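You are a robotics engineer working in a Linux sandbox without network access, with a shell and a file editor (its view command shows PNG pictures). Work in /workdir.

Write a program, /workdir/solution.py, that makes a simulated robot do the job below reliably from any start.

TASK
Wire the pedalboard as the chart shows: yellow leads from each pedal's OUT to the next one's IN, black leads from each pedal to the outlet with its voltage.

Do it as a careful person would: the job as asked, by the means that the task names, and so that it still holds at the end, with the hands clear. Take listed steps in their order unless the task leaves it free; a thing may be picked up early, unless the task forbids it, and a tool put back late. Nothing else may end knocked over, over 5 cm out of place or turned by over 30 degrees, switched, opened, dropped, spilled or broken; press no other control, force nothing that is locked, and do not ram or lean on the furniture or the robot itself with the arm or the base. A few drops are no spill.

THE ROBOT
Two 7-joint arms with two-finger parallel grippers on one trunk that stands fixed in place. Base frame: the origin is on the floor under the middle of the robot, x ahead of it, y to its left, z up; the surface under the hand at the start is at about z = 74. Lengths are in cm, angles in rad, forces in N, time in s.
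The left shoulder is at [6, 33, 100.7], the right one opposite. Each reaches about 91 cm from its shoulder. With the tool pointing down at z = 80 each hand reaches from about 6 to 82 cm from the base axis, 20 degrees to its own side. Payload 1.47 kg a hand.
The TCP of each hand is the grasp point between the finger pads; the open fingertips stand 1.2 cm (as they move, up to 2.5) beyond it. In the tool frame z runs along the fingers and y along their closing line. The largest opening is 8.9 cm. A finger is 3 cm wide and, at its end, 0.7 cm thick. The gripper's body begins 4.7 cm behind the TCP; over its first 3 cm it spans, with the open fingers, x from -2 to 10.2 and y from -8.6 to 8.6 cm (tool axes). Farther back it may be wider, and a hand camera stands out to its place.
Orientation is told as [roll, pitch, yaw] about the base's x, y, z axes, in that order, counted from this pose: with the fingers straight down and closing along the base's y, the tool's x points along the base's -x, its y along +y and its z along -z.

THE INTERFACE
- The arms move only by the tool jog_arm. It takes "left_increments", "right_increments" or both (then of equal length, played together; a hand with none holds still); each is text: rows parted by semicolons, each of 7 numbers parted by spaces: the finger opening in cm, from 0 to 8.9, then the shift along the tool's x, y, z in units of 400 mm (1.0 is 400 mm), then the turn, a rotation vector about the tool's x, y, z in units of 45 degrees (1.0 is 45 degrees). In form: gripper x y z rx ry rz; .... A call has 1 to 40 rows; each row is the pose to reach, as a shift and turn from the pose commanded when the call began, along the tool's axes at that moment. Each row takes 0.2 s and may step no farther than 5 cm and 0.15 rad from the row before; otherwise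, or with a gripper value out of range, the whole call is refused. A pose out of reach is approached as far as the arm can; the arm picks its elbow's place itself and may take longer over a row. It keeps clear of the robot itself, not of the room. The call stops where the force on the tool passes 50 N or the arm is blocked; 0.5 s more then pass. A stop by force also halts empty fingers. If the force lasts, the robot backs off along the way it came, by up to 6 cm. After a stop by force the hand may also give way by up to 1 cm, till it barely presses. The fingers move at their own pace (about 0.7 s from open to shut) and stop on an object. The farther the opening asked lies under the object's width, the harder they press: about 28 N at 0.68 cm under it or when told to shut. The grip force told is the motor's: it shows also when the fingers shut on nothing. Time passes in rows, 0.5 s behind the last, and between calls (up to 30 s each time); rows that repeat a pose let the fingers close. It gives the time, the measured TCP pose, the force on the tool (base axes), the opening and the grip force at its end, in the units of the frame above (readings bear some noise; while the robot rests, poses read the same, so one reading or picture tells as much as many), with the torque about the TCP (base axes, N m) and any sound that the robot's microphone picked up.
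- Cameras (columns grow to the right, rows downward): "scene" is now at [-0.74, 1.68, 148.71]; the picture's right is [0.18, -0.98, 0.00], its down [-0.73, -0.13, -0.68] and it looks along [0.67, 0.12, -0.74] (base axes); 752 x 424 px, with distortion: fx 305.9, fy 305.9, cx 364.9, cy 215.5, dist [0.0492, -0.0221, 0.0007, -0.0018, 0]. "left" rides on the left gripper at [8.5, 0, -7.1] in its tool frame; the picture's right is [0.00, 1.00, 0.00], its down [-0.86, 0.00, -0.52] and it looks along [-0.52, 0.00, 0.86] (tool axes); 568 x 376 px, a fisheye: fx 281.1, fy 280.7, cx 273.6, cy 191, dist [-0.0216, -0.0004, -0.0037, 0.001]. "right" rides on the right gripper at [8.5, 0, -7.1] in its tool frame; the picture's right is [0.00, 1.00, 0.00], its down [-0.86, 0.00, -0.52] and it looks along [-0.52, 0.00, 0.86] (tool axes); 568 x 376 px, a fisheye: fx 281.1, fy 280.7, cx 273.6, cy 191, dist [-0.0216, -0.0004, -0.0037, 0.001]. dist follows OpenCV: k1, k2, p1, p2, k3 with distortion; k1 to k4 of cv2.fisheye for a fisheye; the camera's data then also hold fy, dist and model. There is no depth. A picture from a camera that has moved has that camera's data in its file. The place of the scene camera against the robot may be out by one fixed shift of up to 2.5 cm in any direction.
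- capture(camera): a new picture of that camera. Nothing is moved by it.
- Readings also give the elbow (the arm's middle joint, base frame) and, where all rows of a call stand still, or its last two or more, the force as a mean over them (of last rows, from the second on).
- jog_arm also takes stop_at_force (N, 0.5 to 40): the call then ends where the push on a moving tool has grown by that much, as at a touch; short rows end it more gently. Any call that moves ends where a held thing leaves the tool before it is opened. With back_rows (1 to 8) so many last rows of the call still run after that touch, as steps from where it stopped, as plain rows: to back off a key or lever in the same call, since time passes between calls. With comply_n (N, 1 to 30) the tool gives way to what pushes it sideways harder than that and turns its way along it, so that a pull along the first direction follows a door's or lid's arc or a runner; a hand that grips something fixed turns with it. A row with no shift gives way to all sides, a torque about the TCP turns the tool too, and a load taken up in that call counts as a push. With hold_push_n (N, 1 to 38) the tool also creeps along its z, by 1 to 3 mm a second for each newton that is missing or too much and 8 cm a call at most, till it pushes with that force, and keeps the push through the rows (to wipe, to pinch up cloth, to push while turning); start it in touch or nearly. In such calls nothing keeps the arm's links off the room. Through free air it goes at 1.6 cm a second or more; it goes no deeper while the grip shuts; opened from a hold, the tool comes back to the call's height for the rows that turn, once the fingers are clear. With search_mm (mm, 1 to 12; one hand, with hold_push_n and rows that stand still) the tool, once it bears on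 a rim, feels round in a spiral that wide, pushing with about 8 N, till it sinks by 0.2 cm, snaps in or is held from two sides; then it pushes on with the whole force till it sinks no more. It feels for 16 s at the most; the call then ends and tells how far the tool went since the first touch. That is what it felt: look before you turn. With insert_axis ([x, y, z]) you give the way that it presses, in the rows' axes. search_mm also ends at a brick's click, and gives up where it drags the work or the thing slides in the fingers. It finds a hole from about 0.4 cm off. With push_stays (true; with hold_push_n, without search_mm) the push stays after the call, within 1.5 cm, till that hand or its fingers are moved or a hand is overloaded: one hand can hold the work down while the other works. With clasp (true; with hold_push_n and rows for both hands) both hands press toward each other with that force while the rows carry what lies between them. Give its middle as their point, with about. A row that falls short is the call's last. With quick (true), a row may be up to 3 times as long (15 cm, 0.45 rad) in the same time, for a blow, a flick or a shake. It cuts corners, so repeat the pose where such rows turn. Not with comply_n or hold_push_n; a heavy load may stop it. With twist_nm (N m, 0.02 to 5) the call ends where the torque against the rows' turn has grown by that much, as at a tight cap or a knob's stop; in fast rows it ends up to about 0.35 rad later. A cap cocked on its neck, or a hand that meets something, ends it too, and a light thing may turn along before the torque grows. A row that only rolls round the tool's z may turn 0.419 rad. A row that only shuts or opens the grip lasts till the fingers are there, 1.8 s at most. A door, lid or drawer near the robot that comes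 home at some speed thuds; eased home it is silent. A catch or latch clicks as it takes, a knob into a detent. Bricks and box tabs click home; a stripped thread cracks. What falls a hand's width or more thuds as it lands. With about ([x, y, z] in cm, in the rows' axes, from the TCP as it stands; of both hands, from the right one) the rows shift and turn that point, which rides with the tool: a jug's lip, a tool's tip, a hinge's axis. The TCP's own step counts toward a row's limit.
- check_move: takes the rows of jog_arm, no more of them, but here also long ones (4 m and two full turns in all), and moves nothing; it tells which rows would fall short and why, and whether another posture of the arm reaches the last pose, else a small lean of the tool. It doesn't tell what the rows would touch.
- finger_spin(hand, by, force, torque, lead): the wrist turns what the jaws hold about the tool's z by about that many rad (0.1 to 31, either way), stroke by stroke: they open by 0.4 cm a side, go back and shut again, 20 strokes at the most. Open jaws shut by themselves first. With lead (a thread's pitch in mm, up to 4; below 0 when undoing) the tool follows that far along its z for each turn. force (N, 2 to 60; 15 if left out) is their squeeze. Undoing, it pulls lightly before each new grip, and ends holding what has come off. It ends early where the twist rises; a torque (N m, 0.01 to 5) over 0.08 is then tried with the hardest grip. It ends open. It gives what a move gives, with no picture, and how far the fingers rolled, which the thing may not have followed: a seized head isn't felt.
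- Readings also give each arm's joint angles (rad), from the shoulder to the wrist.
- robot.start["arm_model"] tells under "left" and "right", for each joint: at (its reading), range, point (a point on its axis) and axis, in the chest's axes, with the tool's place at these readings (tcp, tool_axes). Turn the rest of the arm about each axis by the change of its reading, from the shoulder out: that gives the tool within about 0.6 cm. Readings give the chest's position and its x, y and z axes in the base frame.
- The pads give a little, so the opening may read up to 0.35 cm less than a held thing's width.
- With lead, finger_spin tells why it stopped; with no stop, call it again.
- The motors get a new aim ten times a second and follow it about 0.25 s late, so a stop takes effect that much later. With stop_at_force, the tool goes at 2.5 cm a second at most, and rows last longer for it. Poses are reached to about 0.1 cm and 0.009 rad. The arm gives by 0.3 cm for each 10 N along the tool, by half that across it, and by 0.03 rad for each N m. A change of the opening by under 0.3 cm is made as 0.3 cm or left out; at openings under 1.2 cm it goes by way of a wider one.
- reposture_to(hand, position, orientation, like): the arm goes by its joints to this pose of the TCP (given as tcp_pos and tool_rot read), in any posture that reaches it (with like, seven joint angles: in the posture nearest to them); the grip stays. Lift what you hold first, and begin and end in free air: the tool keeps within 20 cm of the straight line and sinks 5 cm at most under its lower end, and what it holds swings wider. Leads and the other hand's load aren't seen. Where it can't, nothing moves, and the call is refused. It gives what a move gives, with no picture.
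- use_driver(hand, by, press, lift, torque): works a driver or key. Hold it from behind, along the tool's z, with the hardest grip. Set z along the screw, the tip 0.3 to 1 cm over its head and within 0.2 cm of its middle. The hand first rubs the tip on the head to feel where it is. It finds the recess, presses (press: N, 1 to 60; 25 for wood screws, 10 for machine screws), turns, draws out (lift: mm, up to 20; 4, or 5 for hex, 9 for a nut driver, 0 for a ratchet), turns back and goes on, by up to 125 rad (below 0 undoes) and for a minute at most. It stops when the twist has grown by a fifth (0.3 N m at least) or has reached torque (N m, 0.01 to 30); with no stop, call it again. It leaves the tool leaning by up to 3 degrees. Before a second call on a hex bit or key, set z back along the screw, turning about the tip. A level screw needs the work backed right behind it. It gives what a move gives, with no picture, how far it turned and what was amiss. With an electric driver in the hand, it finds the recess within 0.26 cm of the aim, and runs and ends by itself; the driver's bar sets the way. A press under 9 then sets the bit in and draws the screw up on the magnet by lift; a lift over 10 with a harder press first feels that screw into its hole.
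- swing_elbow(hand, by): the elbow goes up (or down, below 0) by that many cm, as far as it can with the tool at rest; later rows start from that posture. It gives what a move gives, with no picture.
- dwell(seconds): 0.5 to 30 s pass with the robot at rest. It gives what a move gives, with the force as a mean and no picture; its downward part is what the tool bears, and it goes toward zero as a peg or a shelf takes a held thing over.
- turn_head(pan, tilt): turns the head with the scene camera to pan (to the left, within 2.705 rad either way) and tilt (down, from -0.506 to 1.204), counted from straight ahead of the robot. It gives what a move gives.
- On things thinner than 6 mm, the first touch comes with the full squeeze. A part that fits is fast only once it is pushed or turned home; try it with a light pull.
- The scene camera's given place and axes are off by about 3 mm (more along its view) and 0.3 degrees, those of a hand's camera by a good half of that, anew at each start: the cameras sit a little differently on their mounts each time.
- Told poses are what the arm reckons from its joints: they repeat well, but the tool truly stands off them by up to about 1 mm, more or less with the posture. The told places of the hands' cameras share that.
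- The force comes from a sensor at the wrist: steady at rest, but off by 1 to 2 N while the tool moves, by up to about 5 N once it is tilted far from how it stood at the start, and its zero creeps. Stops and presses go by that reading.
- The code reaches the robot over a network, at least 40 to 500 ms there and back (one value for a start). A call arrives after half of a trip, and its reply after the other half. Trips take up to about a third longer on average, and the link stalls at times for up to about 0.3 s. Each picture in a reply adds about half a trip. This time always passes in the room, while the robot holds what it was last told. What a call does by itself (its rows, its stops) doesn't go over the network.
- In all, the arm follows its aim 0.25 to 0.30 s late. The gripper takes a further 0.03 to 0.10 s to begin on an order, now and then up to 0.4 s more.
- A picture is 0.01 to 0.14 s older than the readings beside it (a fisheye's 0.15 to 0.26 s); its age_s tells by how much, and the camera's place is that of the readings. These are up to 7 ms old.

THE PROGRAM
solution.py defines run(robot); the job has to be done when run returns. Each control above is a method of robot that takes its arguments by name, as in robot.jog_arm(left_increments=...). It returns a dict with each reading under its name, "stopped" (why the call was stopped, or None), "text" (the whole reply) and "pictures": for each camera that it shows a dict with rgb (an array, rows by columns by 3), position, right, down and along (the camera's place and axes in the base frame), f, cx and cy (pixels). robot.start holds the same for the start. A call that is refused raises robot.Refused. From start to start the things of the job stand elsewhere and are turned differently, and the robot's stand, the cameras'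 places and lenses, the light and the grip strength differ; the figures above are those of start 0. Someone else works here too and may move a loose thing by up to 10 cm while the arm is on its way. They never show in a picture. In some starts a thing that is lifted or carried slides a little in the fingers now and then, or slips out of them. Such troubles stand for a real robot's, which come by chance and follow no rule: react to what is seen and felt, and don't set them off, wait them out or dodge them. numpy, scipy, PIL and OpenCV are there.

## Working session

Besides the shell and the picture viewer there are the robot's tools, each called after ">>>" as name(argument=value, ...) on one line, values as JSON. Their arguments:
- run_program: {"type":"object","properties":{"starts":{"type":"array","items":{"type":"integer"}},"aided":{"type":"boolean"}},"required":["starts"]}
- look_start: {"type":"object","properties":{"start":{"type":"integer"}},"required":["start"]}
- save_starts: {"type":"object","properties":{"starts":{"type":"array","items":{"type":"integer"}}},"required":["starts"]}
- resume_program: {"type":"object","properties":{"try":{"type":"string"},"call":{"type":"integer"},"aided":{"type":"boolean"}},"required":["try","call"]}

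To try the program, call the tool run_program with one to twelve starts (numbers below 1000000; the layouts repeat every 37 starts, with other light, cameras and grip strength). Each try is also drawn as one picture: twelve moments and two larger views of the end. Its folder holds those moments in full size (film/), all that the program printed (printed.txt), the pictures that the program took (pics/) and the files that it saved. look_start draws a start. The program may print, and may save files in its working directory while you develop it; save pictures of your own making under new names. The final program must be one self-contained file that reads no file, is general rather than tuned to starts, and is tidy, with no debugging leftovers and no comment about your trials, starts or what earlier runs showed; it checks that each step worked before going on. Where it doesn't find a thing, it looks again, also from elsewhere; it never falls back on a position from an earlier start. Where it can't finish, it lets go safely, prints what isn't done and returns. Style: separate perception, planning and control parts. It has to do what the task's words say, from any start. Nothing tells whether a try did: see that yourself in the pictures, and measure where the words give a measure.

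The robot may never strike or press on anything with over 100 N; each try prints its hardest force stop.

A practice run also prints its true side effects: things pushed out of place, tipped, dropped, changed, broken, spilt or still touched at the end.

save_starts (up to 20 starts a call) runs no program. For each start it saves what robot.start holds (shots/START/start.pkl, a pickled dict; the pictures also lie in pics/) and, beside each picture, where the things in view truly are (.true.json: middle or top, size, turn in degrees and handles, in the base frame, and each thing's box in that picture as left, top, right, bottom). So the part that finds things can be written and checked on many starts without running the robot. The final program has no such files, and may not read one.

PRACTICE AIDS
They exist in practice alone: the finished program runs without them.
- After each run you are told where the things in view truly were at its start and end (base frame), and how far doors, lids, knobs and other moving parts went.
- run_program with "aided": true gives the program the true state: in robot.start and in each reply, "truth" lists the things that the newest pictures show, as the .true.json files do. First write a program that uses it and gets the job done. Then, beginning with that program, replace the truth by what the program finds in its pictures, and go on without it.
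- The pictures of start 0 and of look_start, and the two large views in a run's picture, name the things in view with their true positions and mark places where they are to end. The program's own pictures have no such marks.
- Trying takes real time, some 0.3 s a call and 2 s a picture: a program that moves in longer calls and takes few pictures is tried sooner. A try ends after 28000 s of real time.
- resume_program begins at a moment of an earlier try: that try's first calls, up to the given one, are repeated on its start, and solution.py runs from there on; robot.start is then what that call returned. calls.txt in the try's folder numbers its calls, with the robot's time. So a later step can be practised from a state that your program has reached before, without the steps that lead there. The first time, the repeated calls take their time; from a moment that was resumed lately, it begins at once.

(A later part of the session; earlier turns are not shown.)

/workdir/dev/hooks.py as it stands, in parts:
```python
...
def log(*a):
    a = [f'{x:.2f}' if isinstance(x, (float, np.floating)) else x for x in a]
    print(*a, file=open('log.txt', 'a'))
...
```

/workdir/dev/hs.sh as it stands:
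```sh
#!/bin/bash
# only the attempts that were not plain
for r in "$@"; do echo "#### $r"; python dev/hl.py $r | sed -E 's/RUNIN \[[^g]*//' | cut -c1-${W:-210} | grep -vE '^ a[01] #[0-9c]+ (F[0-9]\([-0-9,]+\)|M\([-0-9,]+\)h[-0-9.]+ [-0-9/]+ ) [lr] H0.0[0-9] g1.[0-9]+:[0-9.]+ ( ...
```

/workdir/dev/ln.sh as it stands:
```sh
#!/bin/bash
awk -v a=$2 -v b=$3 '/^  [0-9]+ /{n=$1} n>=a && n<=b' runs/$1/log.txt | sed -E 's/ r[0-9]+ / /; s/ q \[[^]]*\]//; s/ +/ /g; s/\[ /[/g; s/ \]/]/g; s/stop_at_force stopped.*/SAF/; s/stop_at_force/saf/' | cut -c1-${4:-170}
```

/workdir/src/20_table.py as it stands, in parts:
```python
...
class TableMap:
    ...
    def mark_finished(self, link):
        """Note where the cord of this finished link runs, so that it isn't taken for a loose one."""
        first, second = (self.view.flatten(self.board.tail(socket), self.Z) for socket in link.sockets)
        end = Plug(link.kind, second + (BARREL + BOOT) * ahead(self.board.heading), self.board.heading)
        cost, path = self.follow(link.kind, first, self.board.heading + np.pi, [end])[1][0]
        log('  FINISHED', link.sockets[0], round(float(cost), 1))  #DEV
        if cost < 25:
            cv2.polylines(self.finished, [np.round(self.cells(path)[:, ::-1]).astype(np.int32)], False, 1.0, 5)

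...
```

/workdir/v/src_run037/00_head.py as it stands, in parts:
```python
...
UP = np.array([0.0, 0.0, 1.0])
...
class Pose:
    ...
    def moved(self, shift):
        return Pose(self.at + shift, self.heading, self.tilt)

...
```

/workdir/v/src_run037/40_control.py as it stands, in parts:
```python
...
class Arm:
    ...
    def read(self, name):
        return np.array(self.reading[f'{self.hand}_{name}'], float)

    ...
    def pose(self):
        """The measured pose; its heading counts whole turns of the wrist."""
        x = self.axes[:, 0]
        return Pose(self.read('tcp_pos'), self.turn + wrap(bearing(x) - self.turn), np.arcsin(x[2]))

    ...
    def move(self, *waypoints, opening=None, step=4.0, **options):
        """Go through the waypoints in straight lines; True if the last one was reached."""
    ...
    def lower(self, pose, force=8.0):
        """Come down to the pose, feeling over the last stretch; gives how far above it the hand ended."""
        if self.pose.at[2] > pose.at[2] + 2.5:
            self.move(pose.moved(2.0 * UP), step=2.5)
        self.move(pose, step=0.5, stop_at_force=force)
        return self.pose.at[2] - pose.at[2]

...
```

>>> resume_program(try="035_start135", call=278)

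```text
start 135: the program ran to its end; ended at 634 s after 54 calls; force stops 1, the hardest at 50 N; side effects: none; picture: runs/038_start135/film.png
truly, at the start (base frame, cm): patch lead middle [36.0, 21.6, 74.3]; patch plug middle [35.5, 31.2, 74.7], turned -28.0 degrees; patch plug middle [39.5, 30.5, 74.7], turned -46.0 degrees; patch lead middle [39.9, 0.7, 74.3]; patch plug middle [33.2, 7.5, 74.7], turned 10.0 degrees; patch plug middle [36.5, 9.7, 74.7], turned 2.0 degrees; patch lead middle [41.8, -16.9, 74.3]; patch plug middle [38.2, -8.7, 74.7], turned 6.0 degrees; patch plug middle [41.9, -7.2, 74.7], turned 6.0 degrees; power lead middle [51.5, 53.8, 74.3]; power plug middle [41.6, 51.4, 74.6], turned 74.0 degrees; power plug middle [41.5, 55.4, 74.6], turned -24.0 degrees; power lead middle [53.6, 42.1, 74.2]; power plug middle [45.8, 35.4, 74.6], turned 97.0 degrees; power plug middle [45.0, 39.3, 74.6], turned -76.0 degrees; power lead middle [52.2, -13.4, 78.7]
truly, at the end (base frame, cm): patch lead middle [40.9, 30.2, 77.8]; patch plug middle [50.1, 32.4, 78.7], turned 91.0 degrees; patch plug middle [50.2, 28.4, 78.7], turned -95.0 degrees; patch lead middle [42.5, 12.9, 77.8]; patch plug middle [50.2, 21.9, 78.7], turned 92.0 degrees; patch plug middle [50.3, 4.5, 78.7], turned -109.0 degrees; patch lead middle [41.4, -2.3, 78.1]; patch plug middle [50.4, -1.9, 78.7], turned -110.0 degrees; patch plug middle [50.4, -5.9, 78.7], turned -90.0 degrees; power lead middle [51.5, 53.8, 74.3]; power plug middle [41.6, 51.4, 74.6], turned 74.0 degrees; power plug middle [41.5, 55.4, 74.6], turned -24.0 degrees; power lead middle [45.5, 23.9, 76.3]; power plug middle [49.2, 17.9, 78.7], turned 91.0 degrees; power plug middle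 [49.1, 35.5, 78.7], turned 105.0 degrees; power lead middle [50.8, -16.0, 77.5]
```

>>> resume_program(try="037_start130", call=505)

```text
start 130: the program ran to its end; ended at 1240 s after 60 calls; force stops 0; side effects: none; picture: runs/039_start130/film.png
truly, at the start (base frame, cm): patch lead middle [39.2, 25.3, 74.3]; patch plug middle [39.5, 34.8, 74.7], turned -33.0 degrees; patch plug middle [43.4, 33.8, 74.7], turned -51.0 degrees; patch lead middle [51.9, -14.0, 74.3]; patch plug middle [50.9, -4.5, 74.7], turned -30.0 degrees; patch plug middle [54.9, -4.9, 74.7], turned -36.0 degrees; patch lead middle [43.9, -22.8, 74.3]; patch plug middle [44.0, -13.2, 74.7], turned -36.0 degrees; patch plug middle [47.9, -14.1, 74.7], turned -42.0 degrees; power lead middle [72.1, 43.2, 74.3]; power plug middle [62.6, 39.6, 74.6], turned 82.0 degrees; power plug middle [62.0, 43.5, 74.6], turned -16.0 degrees; power lead middle [63.2, 33.2, 74.2]; power plug middle [55.2, 27.1, 74.6], turned 116.0 degrees; power plug middle [53.4, 30.7, 74.6], turned -23.0 degrees; power lead middle [59.5, -26.2, 74.3]
truly, at the end (base frame, cm): patch lead middle [49.6, 20.1, 77.6]; patch plug middle [58.9, 22.2, 78.7], turned 91.0 degrees; patch plug middle [58.9, 18.2, 78.7], turned -144.0 degrees; patch lead middle [51.0, 3.3, 77.8]; patch plug middle [58.8, 11.7, 78.7], turned -92.0 degrees; patch plug middle [58.9, -5.7, 78.7], turned -92.0 degrees; patch lead middle [49.6, -14.3, 77.8]; patch plug middle [58.9, -12.1, 78.7], turned 91.0 degrees; patch plug middle [58.9, -16.1, 78.7], turned -170.0 degrees; power lead middle [49.5, 9.1, 76.8]; power plug middle [57.9, 4.6, 78.7], turned 91.0 degrees; power plug middle [57.9, 14.9, 78.7], turned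 92.0 degrees; power lead middle [52.0, 15.6, 78.1]; power plug middle [57.9, 7.6, 78.7], turned -94.0 degrees; power plug middle [57.9, 25.4, 78.7], turned 87.0 degrees; power lead middle [49.4, -10.4, 76.6]
```

```bash
cd /workdir; W=300 dev/hs.sh 038_start135 039_start130; dev/ln.sh 038_start135 279 333 150 | grep -v PUSH | head -90
```

```text
#### 038_start135

== FUZZ 9V, POWER 9V
 a0 #0c280 M- M- M- M-  nograsp TUG(-23,17>-7,1) STOP@291[ the force on the tool passed ]
#### 039_start130

== DELAY 12V, POWER 12V
 a0 #0c507 FINISHED FUZZ 9V 16.20 FINISHED REVERB 24V 6.80 FINISHED PHASER 18V 8.90 M- FINISHED FUZZ 9V 21.70 FINISHED REVERB 24V 5.30 FINISHED PHASER 18V 18.80 M- FINISHED FUZZ 9V 9.00 FINISHED REVERB 24V 6.40 FINISHED PHASER 18V 5.60 M- FINISHED FUZZ 9V 15.40 FINISHED REVERB 24V 7.50 FINISHED PHAS
 a1 #5c528 FINISHED FUZZ 9V 17.00 FINISHED REVERB 24V 5.40 FINISHED PHASER 18V 9.80 M(-24,-6)h-2.7 7/18  r H0.00 g1.20:2.11 g1.20:2.00 SNAP END
 279 l travel0 t530 [30.51 24.51 99.42] err [-0.03 0. -0.08] h0.01/0.01 tilt0.330 F [0.1 0.1 -0.8] gap 8.85 
 [shot 0 call 280]
 MATES 23.00 expected 0 []
 281 l travel0 t533 [38.55 19.63 99.45] err [-0.02 0.06 -0.05] h0.01/0.01 tilt0.328 F [-0.1 0.1 -0.8] gap 8.85 
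 [shot 1 call 282]
 MATES 21.50 expected 0 []
 283 l travel0 t537 [27.35 45.53 99.5] err [-0.03 0.05 0.] h0.01/0.01 tilt0.330 F [-0.1 -0.1 -0.7] gap 8.85 
 [shot 2 call 284]
 MATES 23.00 expected 0 []
 285 l travel0 t541 [24.51 27.43 99.45] err [-0. -0.03 -0.05] h0.01/0.01 tilt0.328 F [0.2 0.1 -0.6] gap 8.85 
 [shot 3 call 286]
 MATES 23.50 expected 0 []
 grasp None
TUG ('left', array([-22.59, 17.12]), array([-7.06, 0.89]), np.float64(-3.2232306185268325), np.float64(-3.2232306185268325), np.float64(2.687602053313
 287 l travel0 t547 [27.9 30.25 92.95] err [-0.01 0.04 -0.05] h-3.22/-3.22 tilt0.002 F [-0.2 0.2 -0.5] gap 8.85 
 288 l jog3 t548 [27.86 30.22 83.54] err [-0.05 0.01 0.04] h-3.23/-3.22 tilt-0.002 F [-0.1 0.2 -0.4] gap 2.17 
 [shot 4 call 289]
 SHIFT [-0.02 -0.2 0.]
 290 l jog3 t550 [27.93 30. 78.34] err [0.04 -0.01 -0.01] h-3.23/-3.22 tilt-0.002 F [-0.1 0.1 -0.4] gap 2.17 
 291 l jog4 t552 [27.9 30.02 76.5] err [0.01 0.01 0.15] h-3.23/-3.22 tilt0.005 F [-0.3 0.1 1.7] gap 2.17 SAF
 292 l jog1 t553 [27.88 30.03 76.5] err [-0.02 0.01 0.] h-3.23/-3.23 tilt0.005 F [0.2 0.1 -0.5] gap 0.27 
 293 l jog40 t562 [40.45 17.4 78.43] err [0.03 0.11 -0.07] h-3.22/-3.22 tilt0.005 F [0.6 5. -0.3] gap 0.27 saf 
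 294 l jog13 t563 [41.13 17.01 78.46] err [-2.43 2.91 1.56] h-3.21/-3.22 tilt-0.003 F [0.3 5.7 -0.5] gap 0.27 SAF
 295 l jog1 t566 [41.09 16.93 78.56] err [-0.04 -0.08 0.1] h-3.22/-3.21 tilt-0.005 F [0.2 2.1 -0.4] gap 3.46 
 296 l jog2 t567 [41.08 16.86 86.44] err [-0.01 -0.07 -0.06] h-3.22/-3.22 tilt-0.004 F [-0.1 0.4 -0.3] gap 3.50 
 297 l jog4 t568 [41.09 17.01 93.08] err [0. 0.08 0.08] h-3.21/-3.22 tilt-0.005 F [0. 0.1 -0.4] gap 8.89 
LINK ('FUZZ 9V', 'POWER 9V') attempt 1 empty ['POWER 9V']
 298 l travel0 t573 [30.55 24.53 99.46] err [0.01 0.02 -0.04] h0.00/0.01 tilt0.331 F [-0.1 0. -0.7] gap 8.89 
 [shot 5 call 299]
 MATES 35.50 expected 0 [([-22.0, 2.2], -3.1, 0.99, 5.7, 19.3)]
 grasp ('left', np.float64(0.0), np.True_, np.float64(0.155060673760086))
 300 l travel0 t579 [29.69 15.51 92.99] err [0.01 0.04 -0.01] h-3.05/-3.05 tilt0.100 F [0. 0.4 -0.4] gap 8.89 
 301 l jog3 t580 [29.66 15.46 83.49] err [-0.02 -0.01 -0.01] h-3.05/-3.05 tilt0.100 F [-0.1 0.3 -0.4] gap 2.77 
 [shot 6 call 302]
HOVER (array([0.05, -0.12, 0.]), np.float64(-0.0), np.float32(0.96)) (np.float64(0.0), 2.4, 0.1)
 RUNIN [[0.0, 0.0, 0.0], [0.03, 2.4, 0.0], [0.05, 3.8, 0.0]]
 303 l jog3 t582 [29.77 15.36 78.63] err [0.04 0.02 -0.04] h-3.05/-3.05 tilt0.100 F [0. 0.2 -0.5] gap 2.36 
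 304 l jog4 t583 [29.66 15.36 76.71] err [-0.07 0.02 0.04] h-3.06/-3.05 tilt0.100 F [-0.1 0.3 -0.3] gap 2.36 saf 
 305 l jog1 t585 [29.66 15.36 76.73] err [0. 0. 0.02] h-3.06/-3.06 tilt0.100 F [-0.2 0.5 -0.1] gap 1.22 
 [shot 7 call 306]
HOLD 1.22 [2.12 -0.04 2.35] [0.04 0.02]
 307 l jog15 t589 [29.65 15.33 83.97] err [-0.01 -0.03 -0.03] h-3.06/-3.06 tilt0.098 F [-0.1 0.2 -0.7] gap 1.22 saf 
CARRY hoist False
 308 l jog33 t596 [44.62 17.77 84.56] err [0.01 -0.06 -0.07] h0.01/0.01 tilt0.100 F [-0.1 0. -0.8] gap 1.22 saf 
 [shot 8 call 309]
HOLD 1.22 [2.15 -0.04 2.36] [-0.03 -0.02]
BOARD [50.55 13.13 0.29] 0.11
STEADY [8.81 -14.42] 0.54 0.10
 310 r travel0 t599 [59.43 -1.4 93.09] err [0.03 -0.13 0.09] h0.54/0.54 tilt0.098 F [0. 1. -0.5] gap 8.89 
 311 r jog3 t602 [59.36 -1.14 86.28] err [-0.04 0.13 -0.13] h0.53/0.54 tilt0.099 F [0.1 0.9 -0.6] gap 0.00 
 312 r jog5 t603 [59.4 -1.22 84.15] err [-0. 0.05 0.04] h0.54/0.54 tilt0.098 F [0.1 1. -0.7] gap 0.00 saf 
 313 r jog11 t606 [59.41 -1.22 83.6] err [0.01 0.05 0.69] h0.54/0.54 tilt0.106 F [0. 1.1 -0.2] gap 0.00 SAF
 314 l jog1 t607 [46.62 17.73 84.58] err [0.03 0.01 0.02] h0.01/0.00 tilt0.098 F [0.1 0. -1.1] gap 1.22 
 315 l jog8 t609 [46.61 17.73 80.83] err [0.02 0.01 -0.03] h-0.00/0.00 tilt0.098 F [-0.1 0.3 -0.7] gap 1.22 saf 
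 316 l jog6 t611 [47.44 17.81 80.82] err [-0.35 0.08 -0.04] h0.00/0.00 tilt0.098 F [-6.5 1.3 0.6] gap 1.22 saf 
 317 r nudge3 t612 [59.37 -1.24 83.64] err [1.14 0.31 3.05] h0.54/0.00 tilt0.141 F [2.6 -0.9 33.1] gap 0.00 
 318 l nudge2 t613 [47.58 17.83 80.83] err [-0.26 -0.03 -0.05] h0.01/0.00 tilt0.093 F [-11.1 2.3 2.8] gap 1.22 
 319 l nudge2 t614 [47.76 17.86 80.85] err [-0.48 -0.09 -0.19] h-0.01/0.00 tilt0.091 F [-13.8 0.1 0.5] gap 1.22 
 320 l nudge2 t616 [48.09 17.86 80.83] err [-0.55 -0.08 -0.26] h0.00/0.00 tilt0.096 F [-15.6 0.5 1.3] gap 1.22 heard: snap
 321 l jog3 t617 [48.09 17.86 80.83] err [0. 0. 0.] h0.00/0.00 tilt0.095 F [-5.5 1.1 -0.3] gap 1.22 
 322 r jog3 t618 [59.42 -1.24 83.64] err [0.05 0. 0.] h0.54/0.54 tilt0.140 F [0.1 0.9 -0.6] gap 0.00 
INSERT {'snap'} off [-0.1 0.13 -0.03] tilt -0.01 yaw -0.00
 323 l jog1 t620 [48.4 17.82 80.95] err [0.31 -0.04 0.12] h0.00/0.00 tilt0.103 F [-0.3 0.2 -0.5] gap 1.86 
 324 l jog2 t621 [48.39 17.71 86.44] err [-0.01 -0.11 -0.06] h0.00/0.00 tilt0.100 F [-0.1 0.2 -0.8] gap 1.86 
 325 l jog4 t623 [48.42 17.87 93.06] err [0.02 0.05 0.06] h-0.00/0.00 tilt0.103 F [0.1 0.3 -0.5] gap 8.85 
 326 r jog1 t624 [59.37 -1.29 86.38] err [-0.05 -0.05 -0.12] h0.54/0.54 tilt0.138 F [-0.1 0.8 -0.6] gap 0.00 
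 327 r jog4 t625 [59.4 -1.24 93.12] err [-0.02 0. 0.12] h0.54/0.54 tilt0.138 F [-0.1 1. -1.] gap 8.89 
 328 r travel0 t628 [36.04 -52.04 103.68] err [0.04 -0.03 -0.02] h-0.50/-0.50 tilt0.202 F [0. 1. -0.6] gap 8.89 
LINK ('FUZZ 9V', 'POWER 9V') attempt 2 empty []
END
 329 l travel0 t631 [33.56 25.03 99.54] err [0.05 -0.05 0.04] h0.00/0.00 tilt0.332 F [-0.1 0.1 -0.8] gap 8.85 
 [shot 9 call 330]
 331 l travel0 t634 [33.58 1.15 99.51] err [-0. 0.07 0.01] h0.00/0.00 tilt0.332 F [-0.1 0.1 -0.9] gap 8.85 
 [shot 10 call 332]
```

View /workdir/runs/039_start130/film.png

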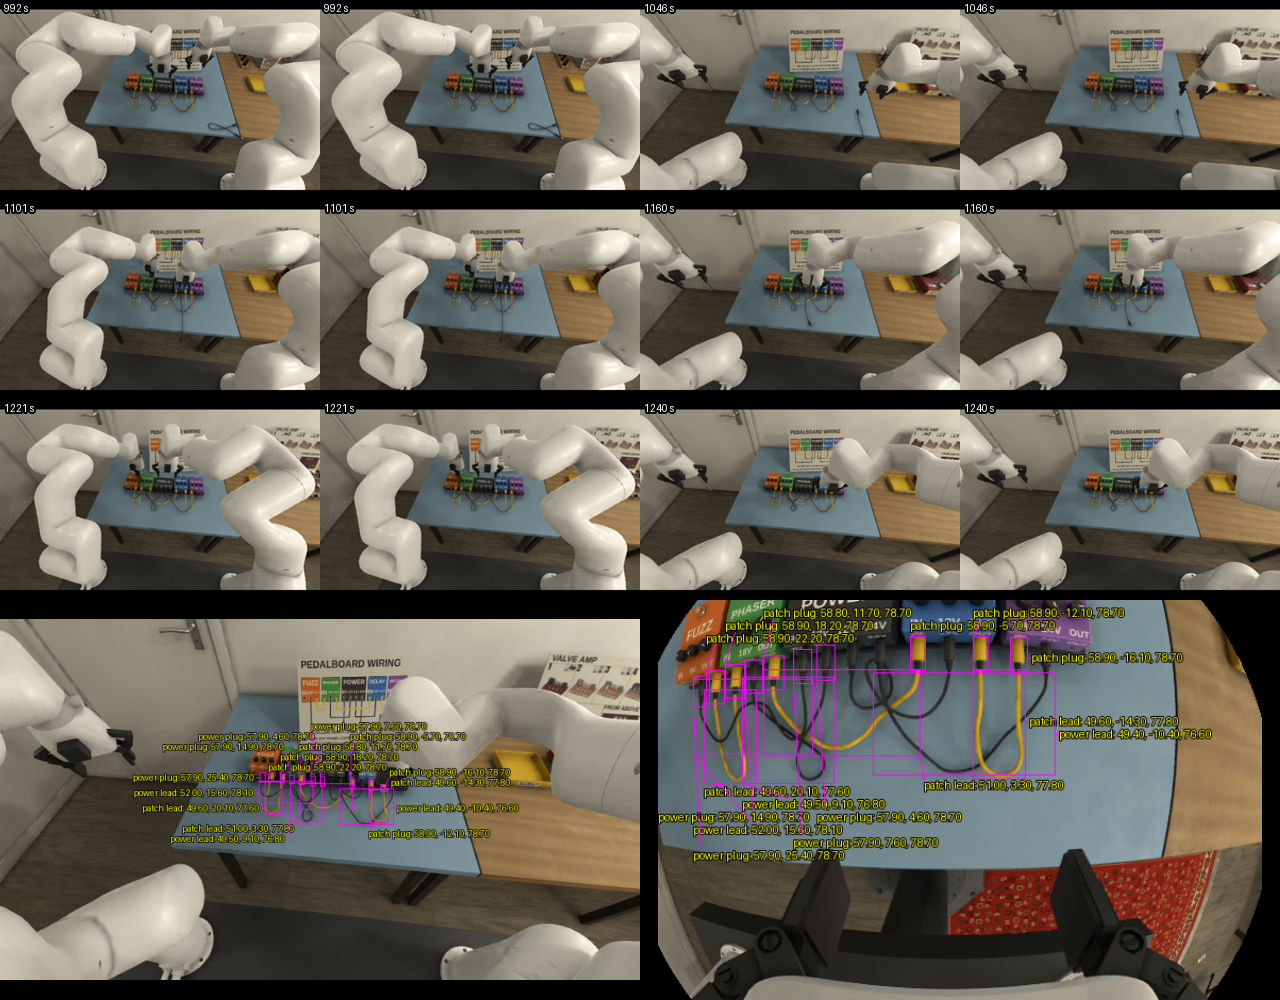

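```bash
cd /workdir; grep -n ' 291 l' runs/038_start135/log.txt | cut -c1-500; grep -l 'force on the tool passed' runs/*/log.txt | head -30; grep -h 'force on the tool passed' runs/0{2[5-9],3*}_*/log.txt | cut -c1-330 | head
```

```text
21:  291 l jog4 t552 r1997 [27.9  30.02 76.5 ] err [0.01 0.01 0.15] h-3.23/-3.22 tilt0.005 F [-0.3  0.1  1.7] gap 2.17 q [ 0.7 -0.4 -0.8  3.1 -0.7  0.5 -2.7] stop_at_force stopped in row 4 (left hand): the force on the tool passed its limit at 50 N (the readings
runs/012_start1/log.txt
runs/012_start26/log.txt
runs/019_start0/log.txt
runs/026_start42/log.txt
runs/026_start51/log.txt
runs/028_start31/log.txt
runs/028_start34/log.txt
runs/028_start36/log.txt
runs/038_start135/log.txt
  482 l jog4 t945 r2431 [69.31 -1.89 83.76] err [ 0.02 -0.09  0.77] h-0.50/-0.50 tilt0.197 F [ 0.2 -1.8  1.2] gap 0.00 q [ 0.5  0.9  0.   1.2 -0.   0.9  0. ] stop_at_force stopped in row 4 (left hand): the force on the tool passed its limit at 50 N (the readings
  150 r jog1 t254 r584 [52.43  5.04 77.8 ] err [0.32 0.23 1.12] h1.63/1.62 tilt0.110 F [-0.4  0.1  6. ] gap 0.39 q [ 0.5  0.6  0.1  1.8  0.   0.7 -1. ]  stopped in row 1 (right hand): the force on the tool passed its limit at 50 N (the reading
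  418 r jog5 t896 r2415 [65.49 -5.6  83.59] err [ 0.01 -0.03  0.68] h0.43/0.43 tilt0.101 F [-0.1  0.7 -0.9] gap 0.00 q [ 0.4  0.7  0.   1.5 -0.   0.9  0. ] stop_at_force stopped in row 5 (right hand): the force on the tool passed its limit at 50 N (the reading
  250 l jog4 t416 r1064 [74.46 -3.79 83.86] err [0.07 0.02 0.79] h-0.49/-0.49 tilt0.398 F [1.  0.7 1.6] gap 0.00 q [ 0.5  1.   0.   1.1 -0.   0.7  0. ] stop_at_force stopped in row 4 (left hand): the force on the tool passed its limit at 50 N (the readings
  55 r jog4 t119 r298 [71.43  8.6  83.8 ] err [-0.06  0.09  0.73] h0.57/0.57 tilt0.396 F [-0.3 -1.1  0.3] gap 0.00 q [ 0.6  1.   0.   1.1 -0.   0.7  0. ] stop_at_force stopped in row 4 (right hand): the force on the tool passed its limit at 50 N (the reading
  291 l jog4 t552 r1997 [27.9  30.02 76.5 ] err [0.01 0.01 0.15] h-3.23/-3.22 tilt0.005 F [-0.3  0.1  1.7] gap 2.17 q [ 0.7 -0.4 -0.8  3.1 -0.7  0.5 -2.7] stop_at_force stopped in row 4 (left hand): the force on the tool passed its limit at 50 N (the readings
```

```bash
cd /workdir; python - <<'E'
def sub(f,a,b):
    s=open(f).read(); assert s.count(a)==1,(f,a,s.count(a)); open(f,'w').write(s.replace(a,b))
sub('src/40_control.py','''        """Come down to the pose, feeling over the last stretch; gives how far above it the hand ended."""
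        if self.pose.at[2] > pose.at[2] + 2.5:
            self.move(pose.moved(2.0 * UP), step=2.5)
        self.move(pose, step=0.5, stop_at_force=force)
''','''        """Come down to the pose, ever more slowly and feeling the way; gives how far above it the hand ended."""
        above = self.pose.at[2] - pose.at[2]
        if above > 2.5:
            self.move(pose.moved(2.0 * UP), step=2.5)
        creep = [pose.moved(rise * UP) for rise in (0.5, 0.36, 0.24, 0.12) if rise < above]
        self.move(*creep, pose, step=0.5, stop_at_force=force)
''')
E
cat > dev/t_land.py <<'E'
import re,sys,glob,numpy as np
rows=[]
for f in sorted(glob.glob('/workdir/runs/0[23]*/log.txt')):
    d=f.split('/')[-2]
    if d[:3]<'025': continue
    L=open(f).read().split('\n'); link=None
    for k,l in enumerate(L):
        m=re.match(r"LINK \('(.*)', '(.*)'\)",l)
        if m: link=m[1]
        m=re.match(r'LANDING \[(.*)\]',l)
        if not m: continue
        u,v=map(float,m[1].split()); mates=[]; n=0; res=None
        for l2 in L[k+1:]:
            if l2.startswith('LINK'):
                n+=1
                if n==2 or 'empty []' in l2 or l2.count("'")>6: break
            if 'MATES' in l2: mates+=eval(l2[l2.index('['):])
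            if l2.startswith('  grasp'): res=l2[8:14]; break
        if res is None: continue
        best=max(mates,key=lambda m:m[4],default=None)
        print(d,link,(u,v),best and (best[0],best[1],best[4]),res)
E
python dev/t_land.py
```

```text
026_start42 FUZZ 9V (-19.0, -4.0) ([-18.5, -4.2], -2.0, 21.8) ('righ
026_start42 REVERB 24V (-19.0, 4.0) ([-20.6, -13.3], 1.5, 5.8) ('righ
026_start42 PHASER 18V (-19.0, 38.0) ([-15.3, 36.5], 1.6, 20.3) ('left
026_start42 DELAY 12V (-19.0, -38.0) ([-17.5, -38.6], -2.0, 20.6) ('righ
026_start48 FUZZ 9V (-19.0, -4.0) ([-2.3, 1.3], -0.6, 11.1) None
026_start48 REVERB 24V (-19.0, 4.0) ([-19.0, 5.0], 2.0, 21.6) ('left
026_start48 PHASER 18V (-19.0, 38.0) ([-22.3, 37.1], 2.2, 21.5) ('left
026_start49 FUZZ 9V (-19.0, -4.0) ([-19.4, 17.9], -1.7, 22.1) ('left
026_start49 REVERB 24V (-19.0, 4.0) ([-13.1, 7.4], 1.8, 16.7) ('left
026_start51 FUZZ 9V (-19.0, -4.0) ([-16.6, -1.2], -1.8, 19.7) ('left
026_start51 REVERB 24V (-19.0, 4.0) ([-19.4, -3.4], 1.7, 11.2) ('left
027_start20 FUZZ 9V (-19.0, -4.0) ([-16.3, -4.5], -1.9, 21.1) ('left
027_start20 REVERB 24V (-23.0, 1.0) ([-23.3, 2.0], 2.1, 21.2) ('left
027_start79 FUZZ 9V (-19.0, -4.0) ([-19.6, -3.1], -2.1, 21.3) ('righ
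027_start79 REVERB 24V (-19.0, 4.0) ([-20.5, -14.3], 1.6, 20.2) ('righ
027_start79 PHASER 18V (-19.0, 38.0) ([-15.2, 19.3], 2.2, 20.1) ('left
027_start85 FUZZ 9V (-19.0, -4.0) ([-0.6, 41.0], 2.5, -10.0) None
027_start85 REVERB 24V (-24.0, -0.0) ([-22.0, 1.8], 2.3, 21.6) ('left
027_start85 PHASER 18V (-19.0, 38.0) ([-22.5, 36.4], 2.2, 21.7) ('left
027_start88 FUZZ 9V (-19.0, -4.0) ([-18.3, 1.1], -1.7, 23.7) ('left
027_start88 REVERB 24V (-19.0, 4.0) ([-20.4, 3.0], 2.2, 12.0) ('left
027_start88 DELAY 12V (-18.0, -39.0) ([-19.0, -20.2], -1.5, 23.4) ('righ
028_start19 FUZZ 9V (-19.0, -4.0) ([-17.9, -5.1], -1.8, 21.4) ('righ
028_start19 REVERB 24V (-19.0, 4.0) ([-21.7, 3.5], 2.1, 20.1) ('left
028_start19 PHASER 18V (-19.0, 38.0) ([-19.7, 21.1], 1.5, 23.3) ('left
028_start31 FUZZ 9V (-19.0, -4.0) ([-18.6, 7.3], -1.5, 23.5) ('left
028_start31 REVERB 24V (-19.0, 4.0) ([-19.7, -7.8], 1.2, 23.5) ('righ
028_start34 REVERB 24V (-19.0, 4.0) ([0.0, -40.6], 3.0, -10.0) None
028_start34 DELAY 12V (-19.0, -38.0) ([-19.2, -20.0], -1.5, 21.6) ('righ
028_start36 PHASER OUT (-19.0, -10.0) ([-18.2, -2.3], -1.9, 23.4) ('left
028_start36 FUZZ 9V (-19.0, -4.0) ([-18.6, -4.4], -2.0, 21.8) ('left
028_start36 REVERB 24V (-19.0, 4.0) ([-18.8, -2.4], 1.7, 23.6) ('left
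028_start36 DELAY 12V (-19.0, -38.0) ([-13.6, -33.7], -0.5, 15.1) ('righ
029_start22 FUZZ 9V (-19.0, -4.0) ([-19.1, 13.6], -1.5, 23.3) ('left
029_start22 REVERB 24V (-19.0, 4.0) ([-18.5, -6.2], 1.6, 23.4) ('left
029_start22 PHASER 18V (-18.0, 39.0) ([-17.8, 32.0], 1.7, 23.4) ('left
029_start23 DELAY OUT (-19.0, 3.0) None None
029_start23 FUZZ 9V (-19.0, -4.0) ([-19.5, 11.7], -1.5, 23.8) ('left
029_start23 REVERB 24V (-24.0, 0.0) ([-29.3, -6.3], 3.0, 12.8) ('left
029_start23 PHASER 18V (-19.0, 38.0) ([-19.9, 20.0], 1.5, 23.5) ('left
029_start25 FUZZ 9V (-19.0, -4.0) ([-4.6, 3.6], -3.1, 4.9) None
029_start25 REVERB 24V (-19.0, 4.0) ([-21.1, 2.7], 2.2, 21.0) ('left
029_start25 DELAY 12V (-19.0, -38.0) ([-19.4, -21.0], -1.5, 23.1) ('righ
029_start27 FUZZ 9V (-19.0, -4.0) ([-17.4, -4.6], -2.0, 21.2) ('left
029_start28 FUZZ OUT (-20.0, 37.0) ([-1.1, 13.7], 2.0, -4.2) None
029_start28 FUZZ 9V (-19.0, -4.0) ([-13.8, 13.3], -1.0, 23.0) ('left
029_start28 REVERB 24V (-19.0, 4.0) ([-19.3, -12.5], 1.6, 11.9) ('righ
029_start28 PHASER 18V (-16.0, 40.0) ([-14.6, 40.3], 1.8, 21.5) ('left
029_start28 DELAY 12V (-19.0, -38.0) ([-19.8, -20.6], -1.4, 23.4) ('righ
029_start29 DELAY OUT (-19.08, -1.0) ([-11.5, -4.1], 1.6, 22.3) ('righ
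029_start29 FUZZ 9V (-16.0, -6.0) ([-17.9, 12.7], -1.5, 23.6) ('left
029_start29 REVERB 24V (-19.0, 5.0) ([-18.3, 1.0], 3.1, 19.1) ('left
029_start30 FUZZ 9V (-19.01, -3.94) ([-11.5, 29.0], 2.7, -10.0) None
029_start30 REVERB 24V (-24.0, 0.0) ([-23.8, 0.1], 2.4, 21.0) ('left
029_start30 PHASER 18V (-19.0, 38.0) ([-18.0, 39.7], 1.7, 18.1) ('left
029_start32 FUZZ OUT (-19.0, 38.0) ([-1.4, 14.7], 2.9, -4.3) None
029_start32 FUZZ 9V (-19.0, -4.0) ([-18.1, 13.0], -1.4, 23.4) ('left
029_start32 REVERB 24V (-19.0, 4.0) ([-21.1, 2.6], 2.2, 21.6) ('left
029_start32 PHASER 18V (-19.0, 38.0) ([-18.2, 39.0], 1.7, 21.6) ('left
029_start32 DELAY 12V (-19.0, -38.0) ([-19.7, -20.4], -1.6, 23.5) ('left
031_start35 REVERB 24V (-19.0, 4.0) ([-18.6, 4.3], 2.0, 21.6) ('left
031_start35 DELAY 12V (-18.0, -39.0) ([-18.7, -32.2], -1.7, 22.2) ('righ
031_start39 FUZZ 9V (-19.0, -4.0) ([-19.3, 6.4], -1.7, 23.7) ('left
031_start39 REVERB 24V (-19.0, 4.0) ([-14.8, -12.0], 0.6, 23.7) ('righ
031_start40 FUZZ 9V (-19.0, -4.0) ([-20.0, -3.0], -2.1, 21.8) ('left
031_start40 REVERB 24V (-19.0, 4.0) ([-19.4, -12.7], 1.5, 23.6) ('left
031_start40 PHASER 18V (-19.0, 38.0) ([-19.9, 20.8], 1.5, 23.5) ('left
031_start41 FUZZ 9V (-19.0, -4.0) ([-25.9, 0.9], -2.2, 10.9) ('left
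031_start41 REVERB 24V (-19.0, 4.0) ([-17.6, -1.2], 1.9, 19.8) ('left
031_start41 PHASER 18V (-19.0, 38.0) ([-22.0, 35.7], 2.4, 21.4) ('left
031_start43 FUZZ 9V (-19.0, -4.0) ([-16.6, -4.4], -2.0, 21.6) ('righ
031_start43 REVERB 24V (-19.0, 4.0) ([-27.8, -6.4], 3.0, 13.1) ('righ
031_start45 FUZZ 9V (-19.0, -4.0) ([-18.5, 13.5], -1.3, 23.5) ('left
031_start45 REVERB 24V (-19.0, 4.0) ([-20.4, 3.4], 2.1, 21.7) ('left
031_start45 DELAY 12V (-19.0, -38.0) ([-19.5, -19.9], -1.5, 22.7) ('righ
031_start46 FUZZ 9V (-19.0, -4.0) ([-18.5, -4.1], -2.0, 21.5) ('left
031_start46 REVERB 24V (-19.0, 4.0) ([-15.8, -12.2], 0.9, 23.6) ('left
031_start46 PHASER 18V (-19.0, 38.0) ([-18.8, 30.6], 1.8, 23.5) ('left
031_start47 FUZZ 9V (-19.0, -4.0) ([-19.6, 15.0], -1.5, 23.0) ('left
031_start47 REVERB 24V (-19.0, 4.0) ([-9.4, -12.6], -0.5, 21.0) ('righ
031_start47 DELAY 12V (-13.0, -41.0) ([-17.5, -20.7], -1.5, 23.0) ('righ
035_start111 FUZZ 9V (-19.0, -4.0) ([-27.0, 3.8], -3.0, 18.9) ('left
035_start111 REVERB 24V (-22.0, 2.0) ([-25.4, -1.1], 2.4, 21.8) ('left
035_start111 DELAY 12V (-16.0, -40.0) ([-16.5, -27.1], -1.3, 23.3) ('left
035_start130 FUZZ 9V (-19.0, -4.0) ([-18.4, -4.9], -2.0, 21.1) ('righ
035_start130 REVERB 24V (-19.0, 4.0) ([-22.0, -15.4], 1.7, 23.5) ('righ
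035_start130 PHASER 18V (-19.0, 38.0) ([-19.8, 19.0], 1.6, 23.3) ('left
035_start132 FUZZ 9V (-21.0, 2.0) None None
035_start132 REVERB 24V (-18.0, 5.0) ([-25.1, -0.9], 2.8, 15.7) ('left
035_start132 PHASER 18V (-19.0, 38.0) ([-11.2, 18.2], 1.9, 20.9) ('left
035_start132 DELAY 12V (-19.0, -38.0) ([-19.8, -19.4], -1.6, 23.5) ('righ
035_start135 FUZZ 9V (-19.0, -4.0) None None
035_start135 REVERB 24V (-19.0, 4.0) ([-20.0, -12.3], 1.5, 23.8) ('left
035_start135 DELAY 12V (-18.0, -39.0) ([-18.4, -32.3], -2.4, 20.5) ('righ
035_start136 REVERB 24V (-19.0, 4.0) ([-17.1, -8.5], 1.3, 9.4) ('righ
035_start136 DELAY 12V (-19.0, -38.0) ([-16.6, -28.3], -1.0, 23.1) ('righ
035_start147 FUZZ 9V (-19.0, -4.0) ([-16.4, -5.2], -1.9, 21.5) ('left
035_start147 REVERB 24V (-19.0, 4.0) ([-18.7, -2.9], 1.7, 23.5) ('left
035_start155 FUZZ 9V (-19.0, -4.0) ([-5.1, 1.2], -0.7, 20.7) ('left
035_start155 REVERB 24V (-22.0, 2.0) ([-21.6, 1.3], 2.3, 10.0) ('left
035_start155 DELAY 12V (-14.0, -41.0) ([-17.5, -27.8], -1.2, 23.7) ('left
035_start35 PHASER OUT (-19.0, -10.0) ([-17.6, -2.5], -1.8, 23.4) ('left
035_start35 FUZZ 9V (-19.0, -4.0) ([-16.3, -4.2], -2.0, 21.1) ('left
035_start35 REVERB 24V (-19.0, 4.0) ([-18.4, 3.9], 2.1, 21.9) ('left
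```

```bash
cd /workdir; sed -i 's/^        log(.  FINISHED.*#DEV$//' src/20_table.py; python - <<'E'
s=open('src/20_table.py').read().replace("[end])[1][0]\n\n","[end])[1][0]\n"); open('src/20_table.py','w').write(s)
E
sed -n '/def mark_finished/,/def follow/p' src/20_table.py; python build.py final; python dev/lint.py; awk 'length>120' solution.py; wc solution.py; python build.py; cp -r src v/src_run040
```

```text
    def mark_finished(self, link):
        """Note where the cord of this finished link runs, so that it isn't taken for a loose one."""
        first, second = (self.view.flatten(self.board.tail(socket), self.Z) for socket in link.sockets)
        end = Plug(link.kind, second + (BARREL + BOOT) * ahead(self.board.heading), self.board.heading)
        cost, path = self.follow(link.kind, first, self.board.heading + np.pi, [end])[1][0]
        if cost < 25:
            cv2.polylines(self.finished, [np.round(self.cells(path)[:, ::-1]).astype(np.int32)], False, 1.0, 5)

    def follow(self, kind, start, heading, plugs=()):
start  1506 start = arm.pose.moved(0.3 * UP)
start  1517 board, start = self.board, arm.pose
 1782 10582 88059 solution.py
```

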